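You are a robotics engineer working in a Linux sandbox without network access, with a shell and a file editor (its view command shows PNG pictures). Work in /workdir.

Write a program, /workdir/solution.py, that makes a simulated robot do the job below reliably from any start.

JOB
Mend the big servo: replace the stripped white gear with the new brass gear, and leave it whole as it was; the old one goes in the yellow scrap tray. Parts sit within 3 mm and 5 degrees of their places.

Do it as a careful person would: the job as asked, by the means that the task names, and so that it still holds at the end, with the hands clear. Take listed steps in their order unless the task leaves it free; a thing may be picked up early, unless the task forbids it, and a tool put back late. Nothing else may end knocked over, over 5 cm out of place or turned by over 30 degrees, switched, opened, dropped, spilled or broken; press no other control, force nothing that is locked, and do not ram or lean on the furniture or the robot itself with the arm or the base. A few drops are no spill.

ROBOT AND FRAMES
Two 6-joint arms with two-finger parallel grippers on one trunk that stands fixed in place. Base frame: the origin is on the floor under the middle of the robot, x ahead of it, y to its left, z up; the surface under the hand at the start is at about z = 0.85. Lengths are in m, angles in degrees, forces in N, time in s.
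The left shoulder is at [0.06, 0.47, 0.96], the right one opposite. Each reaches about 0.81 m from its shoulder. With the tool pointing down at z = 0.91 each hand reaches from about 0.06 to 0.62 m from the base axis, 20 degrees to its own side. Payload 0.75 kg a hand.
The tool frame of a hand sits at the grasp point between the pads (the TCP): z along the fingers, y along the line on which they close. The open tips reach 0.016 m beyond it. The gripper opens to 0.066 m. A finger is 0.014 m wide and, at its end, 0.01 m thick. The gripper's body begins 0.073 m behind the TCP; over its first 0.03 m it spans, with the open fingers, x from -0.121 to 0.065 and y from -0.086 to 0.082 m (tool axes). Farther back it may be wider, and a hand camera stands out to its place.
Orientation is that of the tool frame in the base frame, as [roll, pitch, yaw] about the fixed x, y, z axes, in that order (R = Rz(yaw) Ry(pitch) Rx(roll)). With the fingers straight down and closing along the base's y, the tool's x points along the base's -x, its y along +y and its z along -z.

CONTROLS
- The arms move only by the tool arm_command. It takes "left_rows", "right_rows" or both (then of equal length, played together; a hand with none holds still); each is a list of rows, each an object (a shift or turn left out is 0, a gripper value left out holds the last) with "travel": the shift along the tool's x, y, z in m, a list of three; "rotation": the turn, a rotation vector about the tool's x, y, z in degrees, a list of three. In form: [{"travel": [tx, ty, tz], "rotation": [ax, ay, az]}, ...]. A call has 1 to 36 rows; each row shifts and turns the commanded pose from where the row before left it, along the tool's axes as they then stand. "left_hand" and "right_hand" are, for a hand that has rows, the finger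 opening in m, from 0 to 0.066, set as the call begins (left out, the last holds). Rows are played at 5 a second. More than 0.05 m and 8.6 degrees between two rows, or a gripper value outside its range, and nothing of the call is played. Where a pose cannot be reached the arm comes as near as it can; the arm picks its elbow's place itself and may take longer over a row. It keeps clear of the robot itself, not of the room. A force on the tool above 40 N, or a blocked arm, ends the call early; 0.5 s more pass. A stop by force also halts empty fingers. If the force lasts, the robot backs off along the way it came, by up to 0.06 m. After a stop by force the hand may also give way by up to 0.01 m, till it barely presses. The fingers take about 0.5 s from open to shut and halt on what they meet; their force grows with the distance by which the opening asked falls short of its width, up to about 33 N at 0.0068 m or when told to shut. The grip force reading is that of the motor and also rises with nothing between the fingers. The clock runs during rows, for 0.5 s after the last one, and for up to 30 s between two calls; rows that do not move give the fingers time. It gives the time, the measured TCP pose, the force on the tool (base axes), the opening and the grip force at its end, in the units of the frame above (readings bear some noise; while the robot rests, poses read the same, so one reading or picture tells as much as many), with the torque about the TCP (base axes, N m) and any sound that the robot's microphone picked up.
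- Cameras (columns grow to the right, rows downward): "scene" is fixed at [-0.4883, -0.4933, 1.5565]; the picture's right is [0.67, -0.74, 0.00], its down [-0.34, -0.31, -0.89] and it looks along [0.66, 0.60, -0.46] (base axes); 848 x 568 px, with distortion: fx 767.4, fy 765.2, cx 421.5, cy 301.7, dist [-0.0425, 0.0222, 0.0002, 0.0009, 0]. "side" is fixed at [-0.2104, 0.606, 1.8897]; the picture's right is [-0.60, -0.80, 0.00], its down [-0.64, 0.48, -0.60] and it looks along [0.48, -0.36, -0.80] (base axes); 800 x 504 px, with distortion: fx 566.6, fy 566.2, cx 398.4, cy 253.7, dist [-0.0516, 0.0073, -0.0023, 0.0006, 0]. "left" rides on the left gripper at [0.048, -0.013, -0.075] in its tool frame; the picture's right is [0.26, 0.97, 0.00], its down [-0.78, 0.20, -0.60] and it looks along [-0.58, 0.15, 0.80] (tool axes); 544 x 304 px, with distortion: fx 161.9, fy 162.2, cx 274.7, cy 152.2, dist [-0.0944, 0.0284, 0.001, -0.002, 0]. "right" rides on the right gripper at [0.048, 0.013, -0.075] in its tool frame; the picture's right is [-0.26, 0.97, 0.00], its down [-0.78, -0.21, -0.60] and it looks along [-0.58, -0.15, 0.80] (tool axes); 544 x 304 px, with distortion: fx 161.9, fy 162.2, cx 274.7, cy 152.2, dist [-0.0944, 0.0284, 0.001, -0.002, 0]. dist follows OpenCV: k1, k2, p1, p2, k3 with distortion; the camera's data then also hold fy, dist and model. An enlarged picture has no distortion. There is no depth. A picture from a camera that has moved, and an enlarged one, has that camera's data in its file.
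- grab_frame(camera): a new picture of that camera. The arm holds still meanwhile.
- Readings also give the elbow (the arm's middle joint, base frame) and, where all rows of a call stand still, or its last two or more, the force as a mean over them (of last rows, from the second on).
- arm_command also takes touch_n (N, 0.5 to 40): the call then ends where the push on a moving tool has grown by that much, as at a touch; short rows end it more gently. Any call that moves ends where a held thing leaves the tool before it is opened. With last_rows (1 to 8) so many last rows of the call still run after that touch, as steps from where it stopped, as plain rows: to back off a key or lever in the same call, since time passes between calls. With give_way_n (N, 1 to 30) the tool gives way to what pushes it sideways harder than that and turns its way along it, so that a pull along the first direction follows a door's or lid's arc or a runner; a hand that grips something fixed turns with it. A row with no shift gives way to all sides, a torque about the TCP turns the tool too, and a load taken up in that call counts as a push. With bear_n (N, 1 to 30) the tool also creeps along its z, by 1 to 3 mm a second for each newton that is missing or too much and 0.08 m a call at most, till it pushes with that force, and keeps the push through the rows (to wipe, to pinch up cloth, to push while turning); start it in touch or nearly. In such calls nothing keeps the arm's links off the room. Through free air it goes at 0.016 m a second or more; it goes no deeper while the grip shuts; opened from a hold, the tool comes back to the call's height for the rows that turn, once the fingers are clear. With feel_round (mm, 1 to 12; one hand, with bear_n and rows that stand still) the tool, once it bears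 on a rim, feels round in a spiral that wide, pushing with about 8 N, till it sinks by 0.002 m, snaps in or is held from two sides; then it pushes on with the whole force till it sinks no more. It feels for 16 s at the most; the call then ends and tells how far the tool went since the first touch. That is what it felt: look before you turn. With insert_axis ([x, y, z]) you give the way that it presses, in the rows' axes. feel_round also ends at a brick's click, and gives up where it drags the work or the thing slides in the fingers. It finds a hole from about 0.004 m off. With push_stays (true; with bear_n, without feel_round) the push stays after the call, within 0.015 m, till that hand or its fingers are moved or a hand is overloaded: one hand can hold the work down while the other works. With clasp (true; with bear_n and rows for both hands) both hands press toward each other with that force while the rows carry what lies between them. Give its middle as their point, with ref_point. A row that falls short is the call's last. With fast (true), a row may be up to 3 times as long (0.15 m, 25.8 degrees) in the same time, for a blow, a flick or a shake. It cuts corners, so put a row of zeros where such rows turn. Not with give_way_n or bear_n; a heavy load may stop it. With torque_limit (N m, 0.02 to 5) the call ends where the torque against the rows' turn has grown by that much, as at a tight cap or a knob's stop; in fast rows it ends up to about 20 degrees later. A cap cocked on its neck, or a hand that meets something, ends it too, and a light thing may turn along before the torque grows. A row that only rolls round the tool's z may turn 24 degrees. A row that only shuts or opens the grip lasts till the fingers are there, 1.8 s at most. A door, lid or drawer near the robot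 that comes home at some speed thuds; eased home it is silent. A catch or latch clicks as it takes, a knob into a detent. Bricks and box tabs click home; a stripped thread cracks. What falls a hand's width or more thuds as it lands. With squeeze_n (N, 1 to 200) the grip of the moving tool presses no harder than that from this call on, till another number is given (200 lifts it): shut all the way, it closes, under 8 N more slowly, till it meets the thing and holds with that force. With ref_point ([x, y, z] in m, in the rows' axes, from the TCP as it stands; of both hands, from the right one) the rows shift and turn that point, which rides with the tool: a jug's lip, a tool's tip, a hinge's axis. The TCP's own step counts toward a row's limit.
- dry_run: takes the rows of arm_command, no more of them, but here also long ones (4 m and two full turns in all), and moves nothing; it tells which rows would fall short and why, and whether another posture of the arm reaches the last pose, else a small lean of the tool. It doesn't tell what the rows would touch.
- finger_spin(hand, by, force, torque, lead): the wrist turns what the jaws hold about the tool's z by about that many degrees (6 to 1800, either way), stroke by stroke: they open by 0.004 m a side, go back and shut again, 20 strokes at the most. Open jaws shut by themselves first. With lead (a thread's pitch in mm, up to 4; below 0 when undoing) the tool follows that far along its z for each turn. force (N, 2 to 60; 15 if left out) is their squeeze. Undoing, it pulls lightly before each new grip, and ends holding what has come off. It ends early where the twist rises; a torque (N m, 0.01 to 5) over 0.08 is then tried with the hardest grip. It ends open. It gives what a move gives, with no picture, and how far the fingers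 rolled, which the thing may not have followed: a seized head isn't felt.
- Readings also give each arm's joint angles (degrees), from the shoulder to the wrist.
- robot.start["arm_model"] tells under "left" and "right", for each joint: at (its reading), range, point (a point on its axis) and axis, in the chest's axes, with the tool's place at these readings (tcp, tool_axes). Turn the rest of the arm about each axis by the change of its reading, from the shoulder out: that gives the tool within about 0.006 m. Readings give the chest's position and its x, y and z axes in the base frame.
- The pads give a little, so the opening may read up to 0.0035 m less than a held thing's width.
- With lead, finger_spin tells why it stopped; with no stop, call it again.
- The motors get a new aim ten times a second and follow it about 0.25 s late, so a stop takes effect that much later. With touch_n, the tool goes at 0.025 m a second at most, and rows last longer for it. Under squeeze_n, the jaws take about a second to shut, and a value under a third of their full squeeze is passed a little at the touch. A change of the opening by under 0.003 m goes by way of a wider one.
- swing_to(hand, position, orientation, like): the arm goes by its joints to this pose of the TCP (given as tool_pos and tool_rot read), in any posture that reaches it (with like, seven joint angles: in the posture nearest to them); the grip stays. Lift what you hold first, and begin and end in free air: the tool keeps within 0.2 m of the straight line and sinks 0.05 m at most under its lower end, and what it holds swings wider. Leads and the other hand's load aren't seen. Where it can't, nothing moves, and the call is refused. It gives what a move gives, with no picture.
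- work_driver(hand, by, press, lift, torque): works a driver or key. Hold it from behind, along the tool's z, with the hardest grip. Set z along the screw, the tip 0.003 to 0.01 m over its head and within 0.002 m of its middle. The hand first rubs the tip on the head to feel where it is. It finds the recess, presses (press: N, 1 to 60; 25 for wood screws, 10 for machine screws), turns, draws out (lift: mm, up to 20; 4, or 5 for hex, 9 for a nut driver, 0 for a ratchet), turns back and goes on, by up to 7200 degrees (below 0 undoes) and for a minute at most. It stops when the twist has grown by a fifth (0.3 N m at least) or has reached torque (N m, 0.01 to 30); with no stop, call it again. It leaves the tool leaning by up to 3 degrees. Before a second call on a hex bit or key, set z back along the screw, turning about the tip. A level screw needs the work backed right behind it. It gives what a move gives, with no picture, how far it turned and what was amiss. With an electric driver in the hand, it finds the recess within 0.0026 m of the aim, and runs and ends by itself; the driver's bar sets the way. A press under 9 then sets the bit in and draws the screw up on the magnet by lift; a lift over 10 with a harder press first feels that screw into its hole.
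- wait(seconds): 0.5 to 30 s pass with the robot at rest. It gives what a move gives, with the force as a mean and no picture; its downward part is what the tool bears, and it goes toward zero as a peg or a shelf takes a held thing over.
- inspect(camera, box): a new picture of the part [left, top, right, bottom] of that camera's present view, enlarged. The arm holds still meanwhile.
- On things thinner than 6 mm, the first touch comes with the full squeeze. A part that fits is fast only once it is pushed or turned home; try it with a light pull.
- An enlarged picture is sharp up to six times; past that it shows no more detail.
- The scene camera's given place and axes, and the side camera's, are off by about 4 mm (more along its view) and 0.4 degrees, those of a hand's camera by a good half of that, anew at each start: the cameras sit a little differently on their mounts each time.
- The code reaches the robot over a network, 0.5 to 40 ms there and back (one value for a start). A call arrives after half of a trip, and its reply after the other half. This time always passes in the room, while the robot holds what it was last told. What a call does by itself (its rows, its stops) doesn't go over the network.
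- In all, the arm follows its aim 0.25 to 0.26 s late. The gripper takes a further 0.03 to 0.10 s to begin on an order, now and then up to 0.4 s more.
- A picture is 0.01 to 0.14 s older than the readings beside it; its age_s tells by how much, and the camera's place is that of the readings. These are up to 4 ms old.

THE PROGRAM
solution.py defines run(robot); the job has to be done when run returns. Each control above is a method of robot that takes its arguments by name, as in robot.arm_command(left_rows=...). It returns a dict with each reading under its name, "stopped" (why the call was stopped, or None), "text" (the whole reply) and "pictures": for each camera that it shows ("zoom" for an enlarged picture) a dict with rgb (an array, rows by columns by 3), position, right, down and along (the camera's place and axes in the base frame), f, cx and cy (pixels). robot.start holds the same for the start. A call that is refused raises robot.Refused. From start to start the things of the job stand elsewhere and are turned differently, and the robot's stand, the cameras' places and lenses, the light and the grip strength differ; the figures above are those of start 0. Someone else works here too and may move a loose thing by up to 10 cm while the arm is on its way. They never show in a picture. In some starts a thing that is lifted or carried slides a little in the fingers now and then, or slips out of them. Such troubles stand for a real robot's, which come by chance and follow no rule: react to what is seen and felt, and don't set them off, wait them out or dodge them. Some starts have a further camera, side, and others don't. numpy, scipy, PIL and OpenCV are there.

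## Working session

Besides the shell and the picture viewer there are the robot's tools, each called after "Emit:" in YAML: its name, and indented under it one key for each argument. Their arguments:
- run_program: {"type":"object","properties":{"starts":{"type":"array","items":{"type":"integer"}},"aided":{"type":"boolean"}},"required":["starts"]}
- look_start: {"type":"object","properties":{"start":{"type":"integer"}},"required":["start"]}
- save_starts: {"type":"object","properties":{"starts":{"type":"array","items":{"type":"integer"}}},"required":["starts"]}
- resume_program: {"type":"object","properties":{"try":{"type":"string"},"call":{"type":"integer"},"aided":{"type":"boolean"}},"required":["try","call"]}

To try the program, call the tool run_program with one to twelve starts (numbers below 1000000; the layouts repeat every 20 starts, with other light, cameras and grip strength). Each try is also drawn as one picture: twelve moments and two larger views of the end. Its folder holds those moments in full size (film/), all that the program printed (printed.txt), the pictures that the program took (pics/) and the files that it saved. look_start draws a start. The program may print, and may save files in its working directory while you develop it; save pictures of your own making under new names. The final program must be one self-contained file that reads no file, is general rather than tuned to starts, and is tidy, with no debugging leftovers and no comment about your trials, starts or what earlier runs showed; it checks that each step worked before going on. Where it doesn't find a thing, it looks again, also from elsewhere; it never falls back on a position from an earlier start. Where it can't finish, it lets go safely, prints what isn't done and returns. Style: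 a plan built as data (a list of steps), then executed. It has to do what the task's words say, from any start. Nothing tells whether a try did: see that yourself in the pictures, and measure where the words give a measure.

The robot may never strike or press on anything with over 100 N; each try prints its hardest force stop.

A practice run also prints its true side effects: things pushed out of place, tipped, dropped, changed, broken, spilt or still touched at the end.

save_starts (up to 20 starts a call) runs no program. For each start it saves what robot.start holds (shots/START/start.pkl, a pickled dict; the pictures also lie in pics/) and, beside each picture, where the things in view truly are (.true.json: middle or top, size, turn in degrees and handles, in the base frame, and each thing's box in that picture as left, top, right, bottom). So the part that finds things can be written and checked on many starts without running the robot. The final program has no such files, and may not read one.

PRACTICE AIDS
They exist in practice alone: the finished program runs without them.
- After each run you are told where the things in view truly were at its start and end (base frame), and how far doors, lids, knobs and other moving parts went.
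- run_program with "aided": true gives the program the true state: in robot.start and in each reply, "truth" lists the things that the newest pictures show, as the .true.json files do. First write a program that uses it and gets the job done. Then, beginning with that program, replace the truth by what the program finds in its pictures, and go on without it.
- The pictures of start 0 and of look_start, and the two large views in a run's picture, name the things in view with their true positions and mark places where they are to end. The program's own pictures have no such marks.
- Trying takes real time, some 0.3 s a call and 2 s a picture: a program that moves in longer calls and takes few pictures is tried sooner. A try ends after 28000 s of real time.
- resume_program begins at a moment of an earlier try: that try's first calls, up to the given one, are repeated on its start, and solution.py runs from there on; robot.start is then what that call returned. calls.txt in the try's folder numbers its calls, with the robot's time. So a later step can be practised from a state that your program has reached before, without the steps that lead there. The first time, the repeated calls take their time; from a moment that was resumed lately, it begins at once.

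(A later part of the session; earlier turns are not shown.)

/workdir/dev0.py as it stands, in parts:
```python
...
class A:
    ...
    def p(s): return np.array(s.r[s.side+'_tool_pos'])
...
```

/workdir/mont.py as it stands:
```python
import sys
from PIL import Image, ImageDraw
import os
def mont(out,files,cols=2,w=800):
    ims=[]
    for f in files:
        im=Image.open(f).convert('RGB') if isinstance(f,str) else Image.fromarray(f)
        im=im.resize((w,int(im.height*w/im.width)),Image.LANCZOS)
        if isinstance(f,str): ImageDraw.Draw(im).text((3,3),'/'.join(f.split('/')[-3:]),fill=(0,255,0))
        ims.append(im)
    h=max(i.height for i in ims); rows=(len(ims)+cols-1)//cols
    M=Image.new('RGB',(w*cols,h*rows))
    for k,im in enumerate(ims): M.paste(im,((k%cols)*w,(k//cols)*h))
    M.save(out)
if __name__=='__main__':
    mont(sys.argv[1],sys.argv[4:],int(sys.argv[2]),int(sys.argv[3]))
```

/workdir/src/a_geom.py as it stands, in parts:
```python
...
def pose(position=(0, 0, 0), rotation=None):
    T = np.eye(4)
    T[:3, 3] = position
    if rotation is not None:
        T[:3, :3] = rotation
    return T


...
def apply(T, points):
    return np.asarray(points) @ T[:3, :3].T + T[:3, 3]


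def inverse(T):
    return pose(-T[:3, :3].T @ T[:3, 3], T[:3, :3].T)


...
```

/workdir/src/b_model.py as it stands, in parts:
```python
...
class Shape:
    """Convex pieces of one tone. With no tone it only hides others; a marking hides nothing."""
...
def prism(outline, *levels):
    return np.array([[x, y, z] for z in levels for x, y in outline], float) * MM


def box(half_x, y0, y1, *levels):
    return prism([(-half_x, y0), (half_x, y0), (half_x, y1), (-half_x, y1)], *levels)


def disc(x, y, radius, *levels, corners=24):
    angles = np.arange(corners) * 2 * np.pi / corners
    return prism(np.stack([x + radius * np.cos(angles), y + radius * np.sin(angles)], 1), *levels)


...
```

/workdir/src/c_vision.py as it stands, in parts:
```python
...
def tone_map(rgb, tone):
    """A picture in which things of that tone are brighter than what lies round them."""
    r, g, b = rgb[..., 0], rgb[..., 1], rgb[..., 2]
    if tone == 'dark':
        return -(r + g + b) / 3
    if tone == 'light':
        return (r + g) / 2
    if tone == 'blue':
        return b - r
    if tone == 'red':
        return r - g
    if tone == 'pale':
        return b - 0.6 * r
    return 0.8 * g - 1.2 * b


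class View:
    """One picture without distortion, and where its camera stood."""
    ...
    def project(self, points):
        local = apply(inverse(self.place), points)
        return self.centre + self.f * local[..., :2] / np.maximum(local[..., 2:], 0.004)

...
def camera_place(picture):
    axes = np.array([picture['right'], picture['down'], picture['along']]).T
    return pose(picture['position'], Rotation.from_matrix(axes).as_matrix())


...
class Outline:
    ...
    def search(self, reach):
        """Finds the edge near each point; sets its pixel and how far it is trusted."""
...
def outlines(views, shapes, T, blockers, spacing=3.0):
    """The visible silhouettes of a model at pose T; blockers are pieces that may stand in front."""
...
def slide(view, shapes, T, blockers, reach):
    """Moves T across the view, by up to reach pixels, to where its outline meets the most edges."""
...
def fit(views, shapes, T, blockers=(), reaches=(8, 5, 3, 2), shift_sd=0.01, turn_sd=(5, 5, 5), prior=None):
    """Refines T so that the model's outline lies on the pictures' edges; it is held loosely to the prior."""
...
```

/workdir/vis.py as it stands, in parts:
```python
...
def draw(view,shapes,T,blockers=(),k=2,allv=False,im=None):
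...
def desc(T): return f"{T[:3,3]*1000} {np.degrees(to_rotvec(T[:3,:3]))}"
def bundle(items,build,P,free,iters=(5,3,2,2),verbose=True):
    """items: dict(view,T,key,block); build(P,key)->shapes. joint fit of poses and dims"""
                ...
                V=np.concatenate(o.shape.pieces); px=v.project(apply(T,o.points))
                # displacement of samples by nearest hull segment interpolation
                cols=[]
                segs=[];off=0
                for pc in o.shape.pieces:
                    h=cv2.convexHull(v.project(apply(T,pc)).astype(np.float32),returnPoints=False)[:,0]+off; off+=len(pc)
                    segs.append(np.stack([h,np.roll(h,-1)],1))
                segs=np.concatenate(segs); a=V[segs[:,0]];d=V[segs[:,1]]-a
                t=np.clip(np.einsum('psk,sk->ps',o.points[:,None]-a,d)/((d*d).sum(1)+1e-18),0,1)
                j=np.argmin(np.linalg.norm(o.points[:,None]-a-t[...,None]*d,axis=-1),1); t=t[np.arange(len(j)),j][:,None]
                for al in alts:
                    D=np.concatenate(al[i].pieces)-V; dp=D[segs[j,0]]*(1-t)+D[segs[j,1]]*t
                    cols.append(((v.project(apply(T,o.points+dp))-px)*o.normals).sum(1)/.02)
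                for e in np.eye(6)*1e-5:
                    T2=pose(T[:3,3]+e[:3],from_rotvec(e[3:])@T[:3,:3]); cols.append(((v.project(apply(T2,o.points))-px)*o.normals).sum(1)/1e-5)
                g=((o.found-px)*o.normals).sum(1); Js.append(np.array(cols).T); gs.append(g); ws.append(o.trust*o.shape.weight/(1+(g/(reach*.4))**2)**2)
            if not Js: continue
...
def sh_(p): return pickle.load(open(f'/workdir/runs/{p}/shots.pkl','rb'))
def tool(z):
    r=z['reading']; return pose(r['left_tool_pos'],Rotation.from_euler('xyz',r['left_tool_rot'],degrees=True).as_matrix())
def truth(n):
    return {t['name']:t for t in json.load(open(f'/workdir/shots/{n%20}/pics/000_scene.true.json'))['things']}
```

View /workdir/v/a.png

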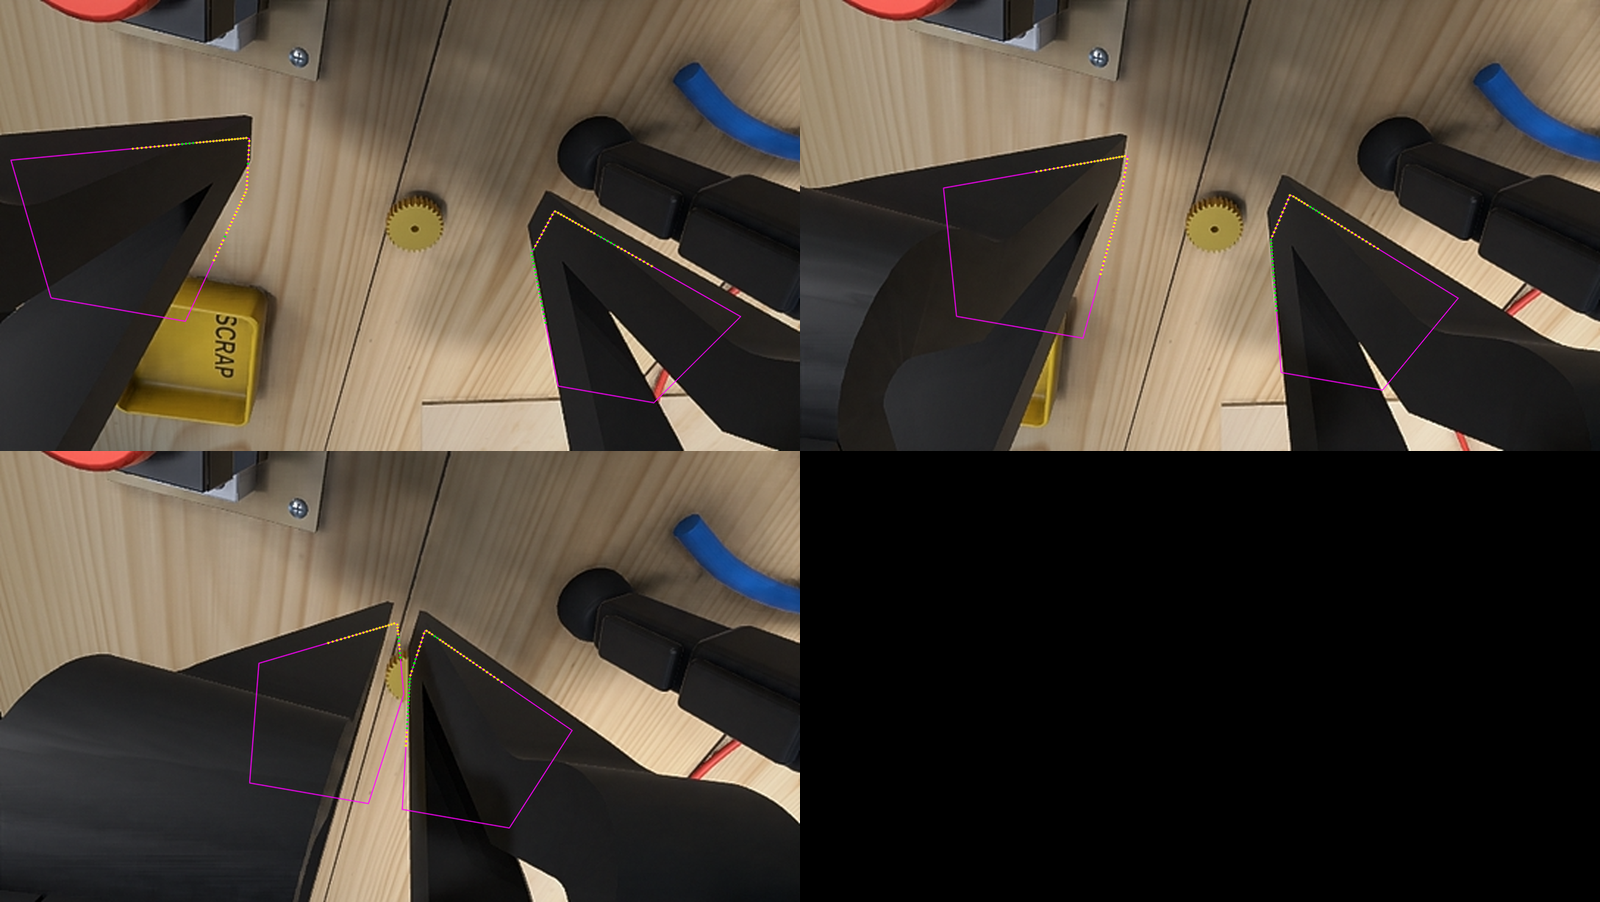

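```bash
cd /workdir && cat > an.py <<'EOF'
from vis import *
P=dict(zt=15,a0=-1,a1=8,b0=-9,b1=14,t=22,g=0,o=0)
def build(P,w):
    out=[]
    for s in (1,-1):
        y=s*(w/2+P['g'])+P['o']
        pts=[(P['a0'],y,P['zt']),(P['a1'],y,P['zt']),(P['a1'],y+s*.5,P['zt']),(P['b0'],y,-25),(P['b1'],y,-25),(P['b1'],y+s*P['t'],-25),(P['b0'],y+s*P['t'],-25)]
        out.append(Shape('f',[np.array(pts)*MM],'dark',seen_where=lambda p:p[:,2]>-0.012))
    return out
items=[]
for n in (4,7,9,13,16,18):
    S=sh_(f'012_start{n}')
    for k in ('f66','f35','f5'):
        z=S[k]; C=inverse(tool(z))@camera_place(z); items.append(dict(view=View(z,C),T=np.eye(4),key=z['reading']['left_gripper_width']*1000,n=n,turn_sd=(.1,.1,.1)))
# direct fit of dims with per-start shift
from scipy.optimize import least_squares
keys=list(P); ns=[4,7,9,13,16,18]
x=np.r_[[P[k] for k in keys],np.zeros(18)]
for reach in (10,6,4,3,2):
    P=dict(zip(keys,x)); obs=[]
    for it in items:
        T=pose(x[len(keys):].reshape(6,3)[ns.index(it['n'])]*MM)
        for j,o in enumerate(outlines([it['view']],build(P,it['key']),T,[])):
            o.search(reach); obs.append((it,int(o.points[:,1].mean()<0),o.found,o.trust))
    def res(x):
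        P=dict(zip(keys,x)); out=[]
        for it,j,f,t in obs:
            T=pose(x[len(keys):].reshape(6,3)[ns.index(it['n'])]*MM)
            px=it['view'].project(apply(T,build(P,it['key'])[j].pieces[0])).astype(np.float64)
            h=px[cv2.convexHull(px.astype(np.float32),returnPoints=False)[:,0]]; d=np.roll(h,-1,0)-h; nrm=np.c_[d[:,1],-d[:,0]]/np.linalg.norm(d,axis=1)[:,None]
            out.append(np.einsum('psk,sk->ps',f[:,None]-h,nrm).max(1)*t)
        return np.concatenate(out+[x[len(keys):]*1.0])
    r=least_squares(res,x,loss='cauchy',f_scale=reach*.3,diff_step=None,max_nfev=15); x=r.x
    print(reach,{k:round(v,2) for k,v in zip(keys,x)},np.median(abs(r.fun)))
print(x[len(keys):].reshape(6,3))
P=dict(zip(keys,x))
ims=[draw(it['view'],build(P,it['key']),pose(x[len(keys):].reshape(6,3)[ns.index(it['n'])]*MM),allv=True) for it in items[:3]+items[9:10]]
mont('v/a.png',ims,2,700)
EOF
python an.py
```

```text
10 {'zt': np.float64(18.91), 'a0': np.float64(-3.48), 'a1': np.float64(7.11), 'b0': np.float64(-9.92), 'b1': np.float64(15.97), 't': np.float64(19.23), 'g': np.float64(0.67), 'o': np.float64(-0.9)} 0.3762878141057371
6 {'zt': np.float64(18.84), 'a0': np.float64(-3.61), 'a1': np.float64(7.04), 'b0': np.float64(-9.62), 'b1': np.float64(16.16), 't': np.float64(18.71), 'g': np.float64(0.72), 'o': np.float64(-1.12)} 0.39722188035622974
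4 {'zt': np.float64(18.51), 'a0': np.float64(-3.42), 'a1': np.float64(7.17), 'b0': np.float64(-9.31), 'b1': np.float64(16.16), 't': np.float64(18.78), 'g': np.float64(0.63), 'o': np.float64(-1.26)} 0.36807698829197055
3 {'zt': np.float64(18.12), 'a0': np.float64(-3.22), 'a1': np.float64(7.35), 'b0': np.float64(-9.15), 'b1': np.float64(16.1), 't': np.float64(19.05), 'g': np.float64(0.53), 'o': np.float64(-1.34)} 0.34489137778654166
2 {'zt': np.float64(17.92), 'a0': np.float64(-3.07), 'a1': np.float64(7.47), 'b0': np.float64(-8.93), 'b1': np.float64(16.11), 't': np.float64(19.2), 'g': np.float64(0.45), 'o': np.float64(-1.42)} 0.2958731695811263
[[-0.25 -0.01 -2.38]
 [-0.02 -0.45  2.00]
 [ 0.06  1.35 -0.13]
 [ 1.02 -0.78 -0.96]
 [-1.48  3.48  3.15]
 [ 0.13  0.37  0.35]]
```

View /workdir/v/a.png

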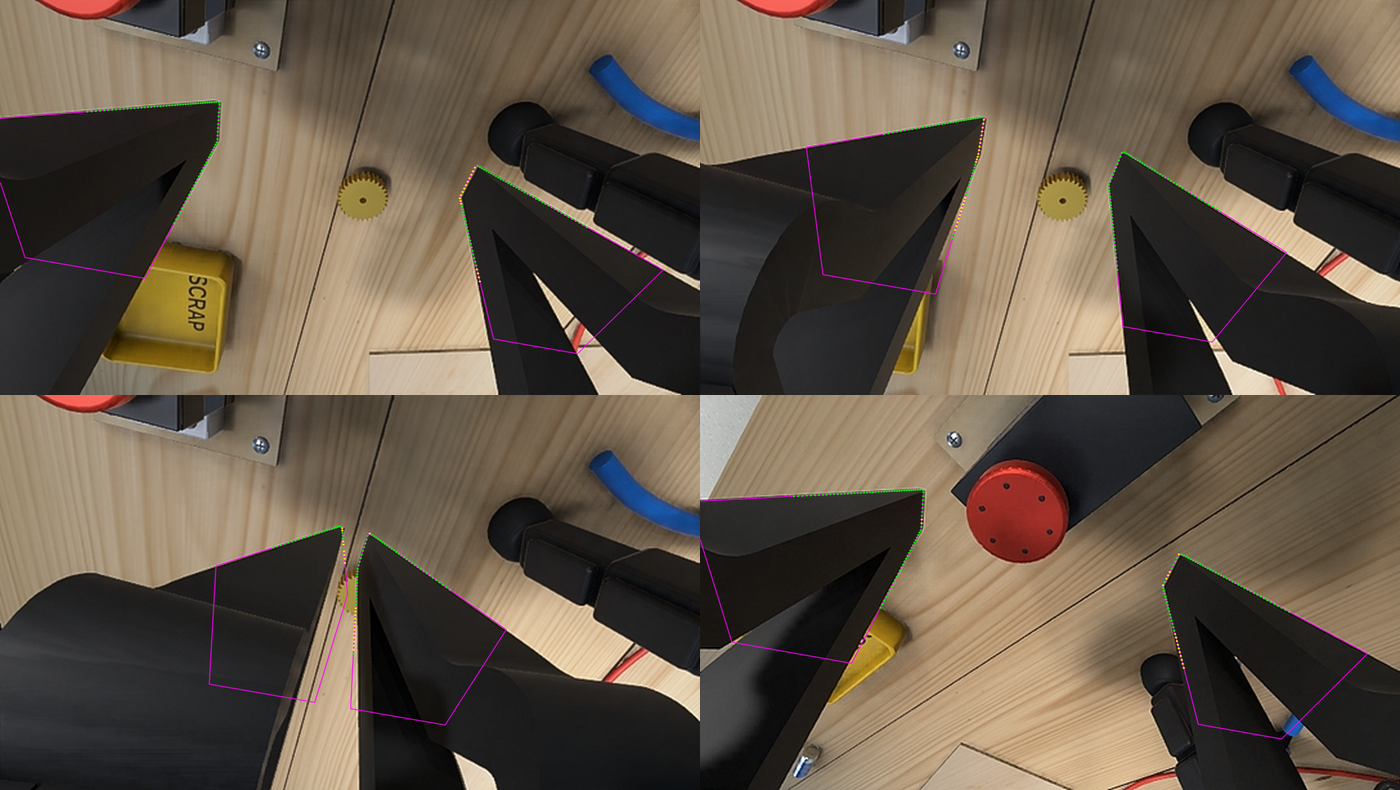

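```bash
cd /workdir && cat > an.py <<'EOF'
from vis import *
P=dict(zt=17,a0=-2.5,a1=7.5,b0=-9,b1=16,t=19,g=0,o=-1,h=0,e0=0,e1=0,e2=0,e3=0)
def build(P,w):
    out=[]
    for s in (1,-1):
        y=s*(w/2+P['g'])+P['o']
        pts=[(P['a0']+s*P['e0'],y,P['zt']),(P['a1']+s*P['e1'],y,P['zt']),(P['a1']+s*P['e1'],y+s*.5,P['zt']),(P['b0'],y+s*P['h']+P['e2'],-25),(P['b1'],y+s*P['h'],-25),(P['b1']+s*P['e3'],y+s*P['t'],-25),(P['b0'],y+s*P['t'],-25)]
        out.append(Shape('f',[np.array(pts)*MM],'dark',seen_where=lambda p:p[:,2]>-0.012))
    return out
items=[]
for n in (4,7,9,13,16,18):
    S=sh_(f'012_start{n}')
    for k in ('f66','f35','f5'):
        z=S[k]; C=inverse(tool(z))@camera_place(z); items.append(dict(view=View(z,C),key=z['reading']['left_gripper_width']*1000,n=n))
for n in range(20):
    st=pickle.load(open(f'shots/{n}/start.pkl','rb')); z=st['pictures']['left']
    C=inverse(tool(dict(reading=st)))@camera_place(z); items.append(dict(view=View(z,C),key=st['left_gripper_width']*1000,n=n))
from scipy.optimize import least_squares
keys=list(P); N=20
x=np.r_[[P[k] for k in keys],np.zeros(3*N)]
for reach in (8,5,3,2,2):
    P=dict(zip(keys,x)); obs=[]
    for it in items:
        T=pose(x[len(keys):].reshape(N,3)[it['n']]*MM)
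        for j,o in enumerate(outlines([it['view']],build(P,it['key']),T,[])):
            o.search(reach); obs.append((it,int(o.points[:,1].mean()<0),o.found,o.trust))
    def res(x):
        P=dict(zip(keys,x)); out=[]
        for it,j,f,t in obs:
            T=pose(x[len(keys):].reshape(N,3)[it['n']]*MM)
            px=it['view'].project(apply(T,build(P,it['key'])[j].pieces[0])).astype(np.float64)
            h=px[cv2.convexHull(px.astype(np.float32),returnPoints=False)[:,0]]; d=np.roll(h,-1,0)-h; nrm=np.c_[d[:,1],-d[:,0]]/np.linalg.norm(d,axis=1)[:,None]
            out.append(np.einsum('psk,sk->ps',f[:,None]-h,nrm).max(1)*t)
        S=x[len(keys):].reshape(N,3)
        return np.concatenate(out+[S.ravel()*.15,S.mean(0)*3,[P[k]*.3 for k in('e0','e1','e2','e3')]])
    r=least_squares(res,x,loss='soft_l1',f_scale=reach*.3,max_nfev=8); x=r.x
    print(reach,{k:round(float(v),2) for k,v in zip(keys,x)},np.median(abs(r.fun)))
print(x[len(keys):].reshape(N,3).T)
P=dict(zip(keys,x))
ims=[draw(it['view'],build(P,it['key']),pose(x[len(keys):].reshape(N,3)[it['n']]*MM),allv=True) for it in items[:3]+items[20:21]]
mont('v/a.png',ims,2,700)
EOF
time python an.py
```

```text
8 {'zt': 16.78, 'a0': -2.3, 'a1': 7.82, 'b0': -14.46, 'b1': 15.86, 't': 19.57, 'g': 0.11, 'o': -1.2, 'h': 2.72, 'e0': -0.45, 'e1': -0.12, 'e2': -0.1, 'e3': -0.04} 0.35573780496128116
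5 {'zt': 16.09, 'a0': -2.23, 'a1': 8.05, 'b0': -16.94, 'b1': 15.75, 't': 20.09, 'g': -0.06, 'o': -1.22, 'h': 4.02, 'e0': -0.21, 'e1': -0.16, 'e2': 0.04, 'e3': -0.04} 0.2433186506321392
3 {'zt': 15.96, 'a0': -2.19, 'a1': 8.08, 'b0': -16.97, 'b1': 15.76, 't': 20.07, 'g': -0.07, 'o': -1.23, 'h': 4.07, 'e0': -0.2, 'e1': -0.17, 'e2': 0.05, 'e3': -0.03} 0.21697690895088506
2 {'zt': 15.87, 'a0': -2.22, 'a1': 8.1, 'b0': -16.86, 'b1': 15.77, 't': 20.01, 'g': -0.06, 'o': -1.26, 'h': 4.03, 'e0': -0.13, 'e1': -0.17, 'e2': 0.03, 'e3': -0.03} 0.18846624151101565
2 {'zt': 15.83, 'a0': -2.21, 'a1': 8.12, 'b0': -16.82, 'b1': 15.76, 't': 20.03, 'g': -0.07, 'o': -1.27, 'h': 4.03, 'e0': -0.13, 'e1': -0.17, 'e2': 0.03, 'e3': -0.03} 0.19270215936063106
[[-2.68  0.91 -0.68  2.97 -0.15 -2.29 -4.24 -0.01 -0.28  0.23 -1.62  1.50 -0.31  1.16  2.60  2.18 -1.52  1.15  0.16  0.87]
 [-0.16 -2.22  1.61 -1.77 -0.02 -1.60 -0.74 -0.57 -3.47  1.30  0.77 -0.12  0.22 -0.82 -0.86  2.22  3.48  1.34  0.40  1.01]
 [ 2.11 -2.74 -1.26 -0.95 -1.83  1.38  6.63  2.64  2.80  0.11 -0.97 -4.28  0.04 -0.52 -3.03 -4.41  4.08  1.33  1.11 -2.18]]
real	0m35.020s
user	0m37.823s
sys	0m0.459s
```

View /workdir/v/a.png

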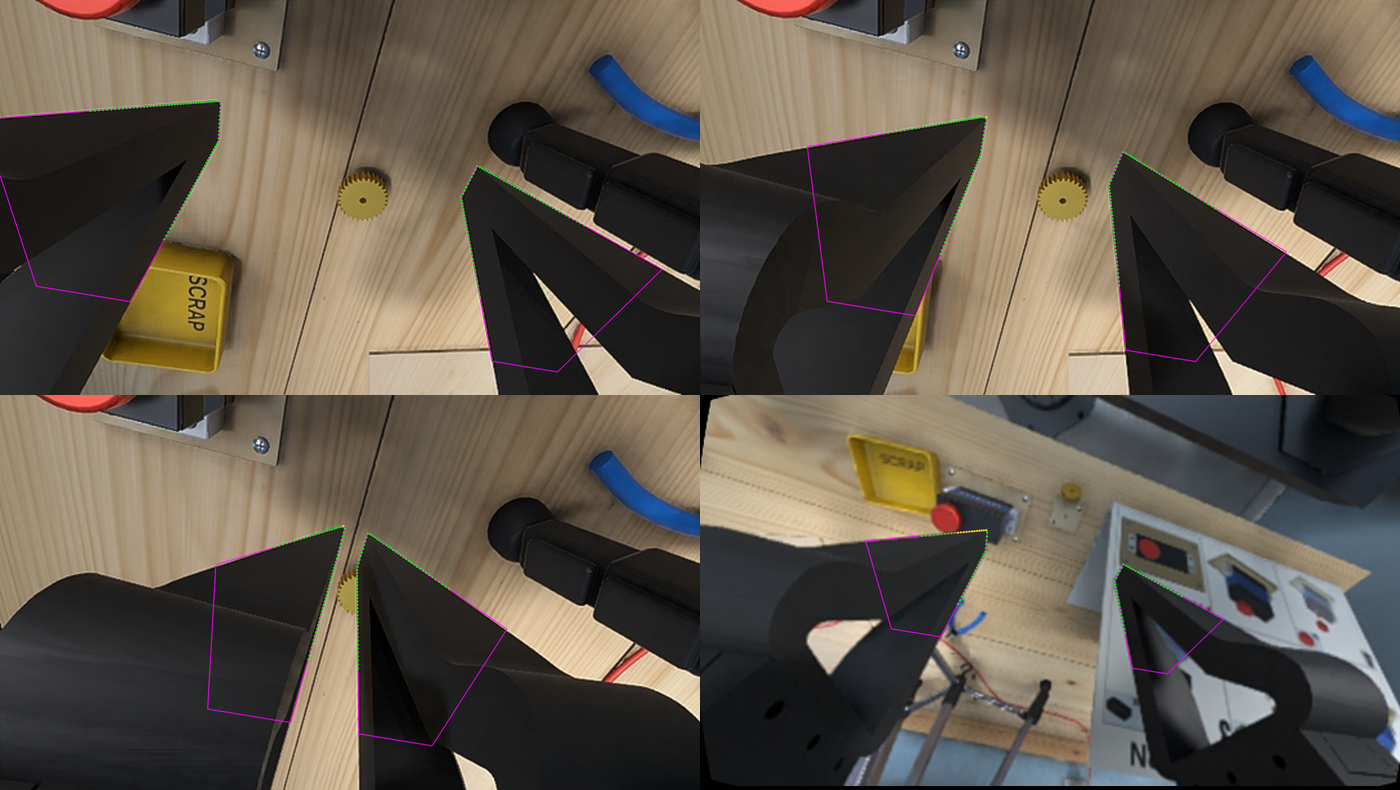

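```bash
cd /workdir
cat >> src/b_model.py <<'EOF'
def finger(side, opening):
    """In the grip frame: the tool's axes, set midway between the edges of the two fingertips."""
    corners = [(-5.15, 0, 0), (5.15, 0, 0), (5.15, 0.5, 0),
               (-19.8, 4, -41), (12.8, 4, -41), (12.8, 20, -41), (-19.8, 20, -41)]
    return (np.array(corners) * MM + [0, opening / 2, 0]) * [1, side, 1]


def fingers(opening):
    return [Shape('finger', [finger(side, opening)], 'dark', seen_where=lambda p: p[:, 2] > -28 * MM)
            for side in (1, -1)]


def hand_pieces(opening):
    """The fingers and their roots, as far as they can hide things from the hand's camera."""
    root = prism([(-24, 2), (15, 2), (15, 46), (-24, 46)], -38, -62) + [0, opening / 2, 0]
    return [finger(side, opening) for side in (1, -1)] + [root, root * [1, -1, 1]]


EOF
cat >> vis.py <<'EOF'
TIP=pose(np.array([2.95,-1.27,15.85])*MM)
def calib(S,keys=('f66','f35')):
    # returns D: true grip frame in read tool frame as seen by the given camera
    D=TIP
    for k in keys:
        z=S[k]; v=View(z,inverse(tool(z))@camera_place(z)); sh=fingers(z['reading']['left_gripper_width'])
        D=slide(v,sh,D,[],20) if D is TIP else D
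        F=fit([v],sh,D,turn_sd=(.1,.1,.1),prior=TIP); D=F.T
    return D
def blockers(z,D): return [apply(tool(z)@D,p) for p in hand_pieces(z['reading']['left_gripper_width'])]
EOF
cat > an.py <<'EOF'
from vis import *
P=dict(hr=16,hz=34,hb=1,kx=15.5,ky=52,kz=-22,sx=8,sy=45,sr=3,px=31,py=57,pr=3.5,pz=-45,lx=37,ly=63,hy=-19,ht=42)
def build(P,key):
    horn=np.concatenate([disc(0,P['hy'],P['hr'],P['hz'],P['ht']-P['hb'],corners=48),disc(0,P['hy'],P['hr']-P['hb'],P['ht'],corners=48)])
    return [Shape('horn',[horn],'red'),Shape('case',[box(19,-38,38,24,-22)],'dark'),
      Shape('block',[box(P['kx'],38,P['ky'],P['kz'],-45)],'pale'),
      Shape('plate',[box(P['lx'],-P['ly'],P['ly'],P['pz'],-50)],'pale',weight=.3)]+[
      Shape('screw',[disc(s*P['px'],t*P['py'],P['pr'],P['pz']+.5)],'pale',solid=False) for s in(1,-1) for t in (1,-1)]
items=[]
for n in (4,7,9,13,16,18):
    S=sh_(f'012_start{n}'); D=calib(S); print(n,desc(D))
    T0=pose(np.array(truth(n)['black gear cover']['centre'])-[0,0,.012])
    for k in range(10):
        z=S[f'c{k}']; v=View(z); bl=blockers(z,D); sh=build(P,0)
        T=slide(v,sh[:2],T0,bl,40); F=fit([v],sh[:2],T,bl); 
        items.append(dict(view=v,T=F.T,key=0,block=bl,n=n,k=k,T0=T0,z=z,D=D))
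mont('v/a.png',[draw(it['view'],build(P,0),it['T'],it['block']) for it in [items[i] for i in (2,8,41,49)]],2,900)
pickle.dump(items,open('v/items.pkl','wb'))
EOF
time python an.py
```

```text
4 [ 2.39 -1.26 14.83] [-0.04 -0.01  0.07]
7 [ 2.96 -1.78 18.72] [-0.02 -0.01  0.05]
9 [  2.93   0.00  16.57] [-0.04 -0.01  0.07]
13 [ 3.85 -2.09 15.63] [-0.06 -0.01  0.09]
16 [  1.29   2.26  20.14] [-0.02 -0.01  0.05]
18 [ 2.70 -0.72 17.88] [-0.02 -0.01  0.04]
real	0m11.646s
user	0m10.228s
sys	0m1.514s
```

View /workdir/v/a.png

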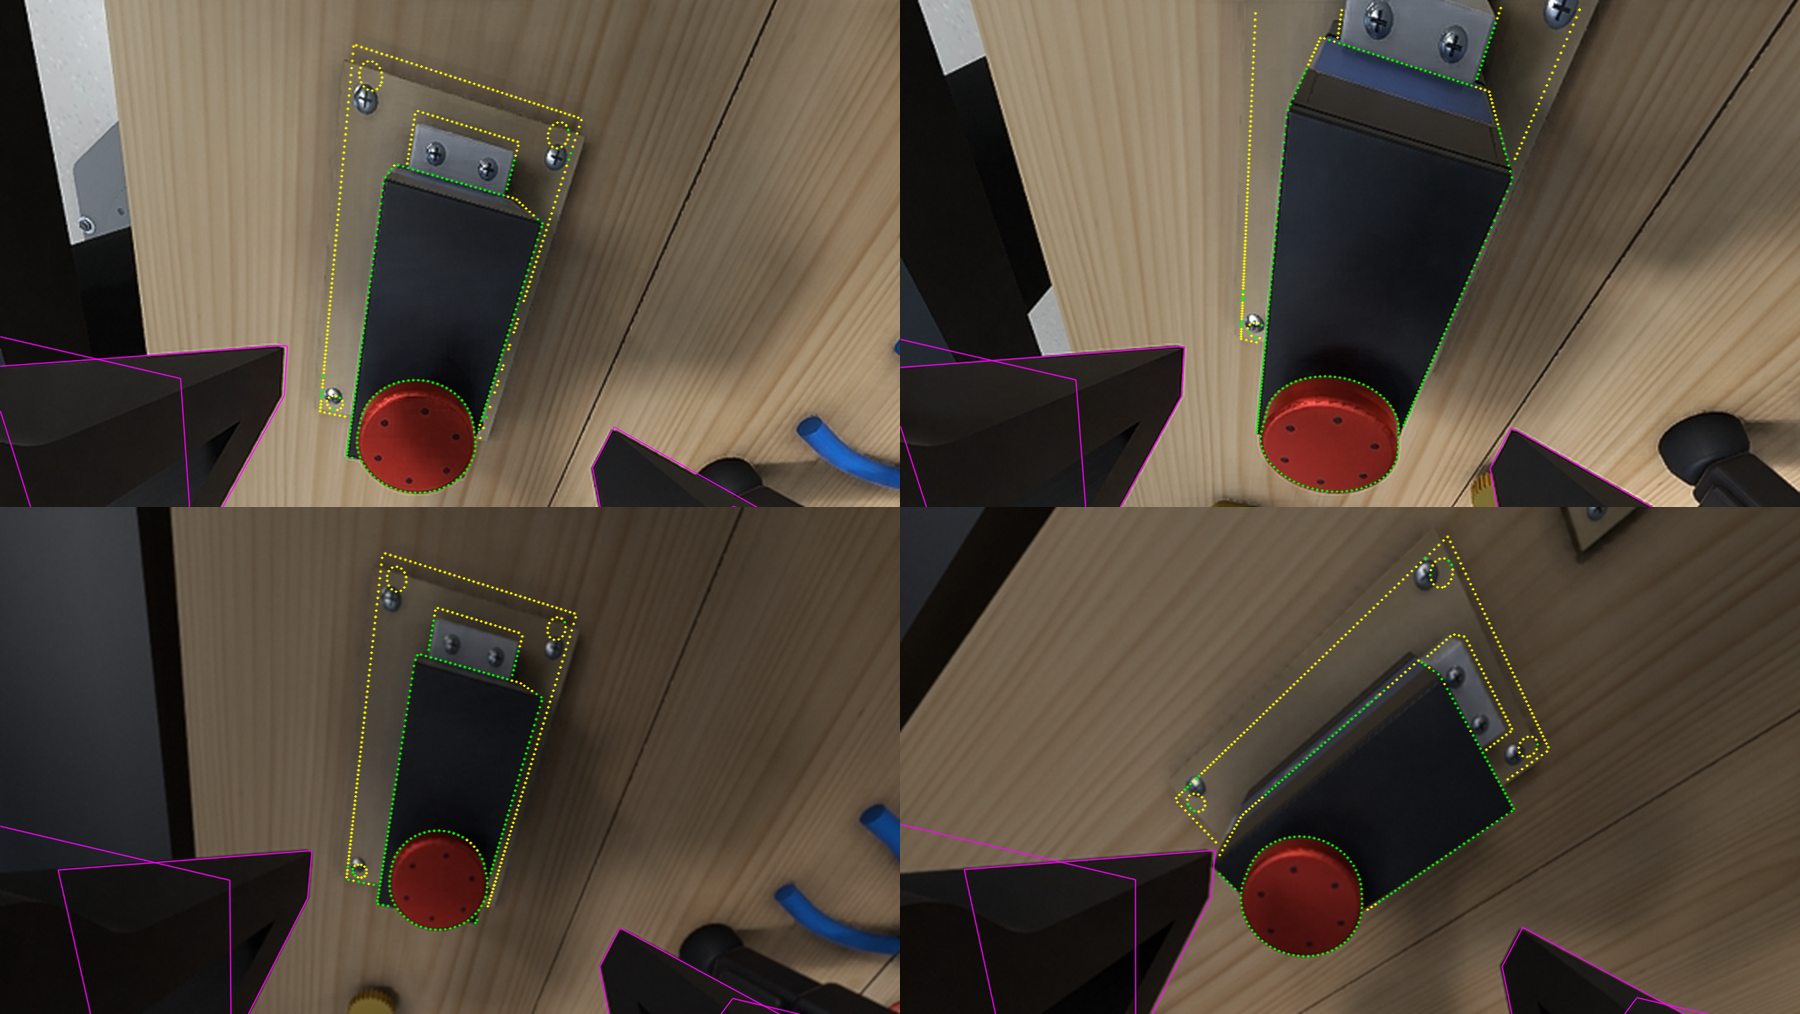

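```bash
cd /workdir && python - <<'EOF'
import re
s=open('src/c_vision.py').read()
s=s.replace("""    if tone == 'pale':
""","""    if tone == 'grey':
        return 100 * (b + 15) / (r + 25)
    if tone == 'pale':
""")
open('src/c_vision.py','w').write(s)
EOF
cat > an.py <<'EOF'
from vis import *
items=pickle.load(open('v/items.pkl','rb'))
P=dict(hr=16,hz=34,hb=1,kx=15,ky=48.5,kz=-22,sx=8,sy=43,sr=3,px=32,py=51,pr=3.5,pz=-45,lx=39,ly=58,hy=-19,ht=42,cx=19,cy=38)
def build(P,key):
    horn=np.concatenate([disc(0,P['hy'],P['hr'],P['hz'],P['ht']-P['hb'],corners=48),disc(0,P['hy'],P['hr']-P['hb'],P['ht'],corners=48)])
    return [Shape('horn',[horn],'red'),Shape('case',[box(P['cx'],-38,38,24,0)],'dark',seen_where=lambda p:p[:,2]>.0235 if key==0 else p[:,2]>.001),Shape('body',[box(19,-38,38,0,-45)]),
      Shape('block',[box(P['kx'],38,P['ky'],P['kz'],-45)],'pale'),Shape('block',[box(P['kx'],-38,-P['ky'],P['kz'],-45)],'pale'),
      ]+[
      Shape('screw',[disc(s*P['px'],t*P['py'],P['pr'],P['pz']+.5)],'grey',solid=False) for s in(1,-1) for t in (1,-1)]
extra=[]
for n in (4,7,9,13,16,18):
    S=sh_(f'012_start{n}'); T0=pose(np.array(truth(n)['black gear cover']['centre'])-[0,0,.012])
    for k in ('s0','s1'):
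        z=S[k]; v=View(z); sh=build(P,1)
        T=slide(v,sh[:1],T0,[],50); F=fit([v],sh,T,[],turn_sd=(.4,.4,.4)); print(n,k,desc(inverse(T0)@F.T),F.support,F.shares)
        extra.append(dict(view=v,T=F.T,key=1,block=[],n=n,k=k,T0=T0,z=z,turn_sd=(.3,.3,.3),ok=F.shares.get('horn',0)>.7))
for it in items: it['view']=View(it['z'])
use=[it for it in items if it['k'] in (0,2,3,4,6,8,9)]+[e for e in extra if e['ok']]
bundle(use,build,P,['hr','hz','hb','kx','ky','kz','px','py','pr','pz','hy','ht','cx'],iters=(8,6,4,3,2,2,2))
mont('v/a.png',[draw(it['view'],build(P,it['key']),it['T'],it['block']) for it in [use[i] for i in (1,5,34,-1,-2,-3)]],3,640)
EOF
time python an.py
```

```text
4 s0 [-5.39 -0.81 -6.41] [-0.18  0.38 -0.12] 0.6925925925925925 {'horn': 0.4878048780487805, 'case': 1.0, 'block': 0.640625, 'screw': 0.6170212765957447}
4 s1 [-2.07 -0.81 -1.48] [-0.53  0.40 -0.29] 0.8138957816377171 {'horn': 1.0, 'case': 0.8333333333333334, 'block': 0.8452380952380952, 'screw': 0.20408163265306123}
7 s0 [-1.05 -1.07  7.90] [ 0.77  0.48  0.07] 0.6651982378854625 {'horn': 0.6853146853146853, 'case': 0.9285714285714286, 'block': 0.3619047619047619, 'screw': 0.6125}
7 s1 [ 4.84  2.36 -0.43] [ 0.04 -0.03 -0.02] 0.07272727272727272 {'horn': 0.20388349514563106, 'case': 0.05699481865284974, 'block': 0.0, 'screw': 0.0}
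9 s0 [-1.42  2.65 -1.67] [-0.29  0.26  0.10] 0.7060518731988472 {'horn': 0.6224489795918368, 'case': 1.0, 'block': 0.5617977528089888, 'screw': 0.543859649122807}
9 s1 [-0.81 -2.80  2.58] [-0.39  0.27  0.10] 0.5983772819472617 {'horn': 0.9838709677419355, 'case': 0.5121951219512195, 'block': 0.02702702702702703, 'screw': 0.37681159420289856}
13 s0 [-3.24 -3.95 -7.08] [ 0.19 -0.33 -0.18] 0.675 {'horn': 0.7448979591836735, 'case': 0.6923076923076923, 'block': 0.5135135135135135, 'screw': 0.7368421052631579}
13 s1 [ 0.11 -0.15  2.25] [-0.23 -0.05  0.00] 0.873015873015873 {'horn': 1.0, 'case': 0.9228070175438596, 'screw': 0.2631578947368421}
16 s0 [-6.49  6.50 -5.57] [-0.11  0.42  0.40] 0.51010101010101 {'horn': 0.8789808917197452, 'case': 0.4873417721518987, 'block': 0.2974683544303797, 'screw': 0.33884297520661155}
16 s1 [-1.28  3.02 -2.25] [ 0.00 -0.00  0.00] 0.0051813471502590676 {'horn': 0.0, 'case': 0.0, 'block': 0.0, 'screw': 0.03773584905660377}
18 s0 [ 2.67 -4.45 -2.81] [ 0.38 -0.15  0.18] 0.5 {'horn': 0.591304347826087, 'case': 0.3211009174311927, 'block': 0.4270833333333333, 'screw': 0.7352941176470589}
18 s1 [ 6.43 -6.96 -0.65] [ 0.62  0.51 -0.43] 0.6325 {'horn': 0.9651162790697675, 'case': 0.6685393258426966, 'block': 0.5697674418604651, 'screw': 0.04}
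8 [ 0.82  0.41] {'hr': 15.96, 'hz': 34.37, 'hb': 1.31, 'kx': 14.87, 'ky': 49.4, 'kz': -21.11, 'px': 32.23, 'py': 51.61, 'pr': 3.4, 'pz': -45.16, 'hy': -19.08, 'ht': 42.7, 'cx': 18.97}
6 [ 0.90  0.36] {'hr': 15.98, 'hz': 34.53, 'hb': 1.23, 'kx': 14.82, 'ky': 49.88, 'kz': -20.8, 'px': 32.35, 'py': 52.09, 'pr': 3.4, 'pz': -45.14, 'hy': -19.0, 'ht': 42.79, 'cx': 19.01}
4 [ 0.94  0.34] {'hr': 15.97, 'hz': 34.57, 'hb': 1.12, 'kx': 14.8, 'ky': 50.01, 'kz': -20.55, 'px': 32.36, 'py': 52.21, 'pr': 3.41, 'pz': -44.94, 'hy': -18.96, 'ht': 42.74, 'cx': 19.02}
3 [ 0.94  0.32] {'hr': 15.96, 'hz': 34.56, 'hb': 1.09, 'kx': 14.81, 'ky': 50.02, 'kz': -20.44, 'px': 32.34, 'py': 52.19, 'pr': 3.41, 'pz': -44.71, 'hy': -18.96, 'ht': 42.7, 'cx': 19.01}
2 [ 0.94  0.31] {'hr': 15.96, 'hz': 34.54, 'hb': 1.09, 'kx': 14.82, 'ky': 50.01, 'kz': -20.35, 'px': 32.31, 'py': 52.16, 'pr': 3.41, 'pz': -44.53, 'hy': -18.96, 'ht': 42.68, 'cx': 19.01}
2 [ 0.93  0.31] {'hr': 15.95, 'hz': 34.53, 'hb': 1.09, 'kx': 14.83, 'ky': 50.0, 'kz': -20.29, 'px': 32.3, 'py': 52.14, 'pr': 3.41, 'pz': -44.43, 'hy': -18.97, 'ht': 42.67, 'cx': 19.01}
2 [ 0.94  0.31] {'hr': 15.95, 'hz': 34.52, 'hb': 1.09, 'kx': 14.84, 'ky': 50.0, 'kz': -20.26, 'px': 32.29, 'py': 52.13, 'pr': 3.41, 'pz': -44.38, 'hy': -18.97, 'ht': 42.66, 'cx': 19.01}
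real	0m19.451s
user	0m18.905s
sys	0m0.736s
```

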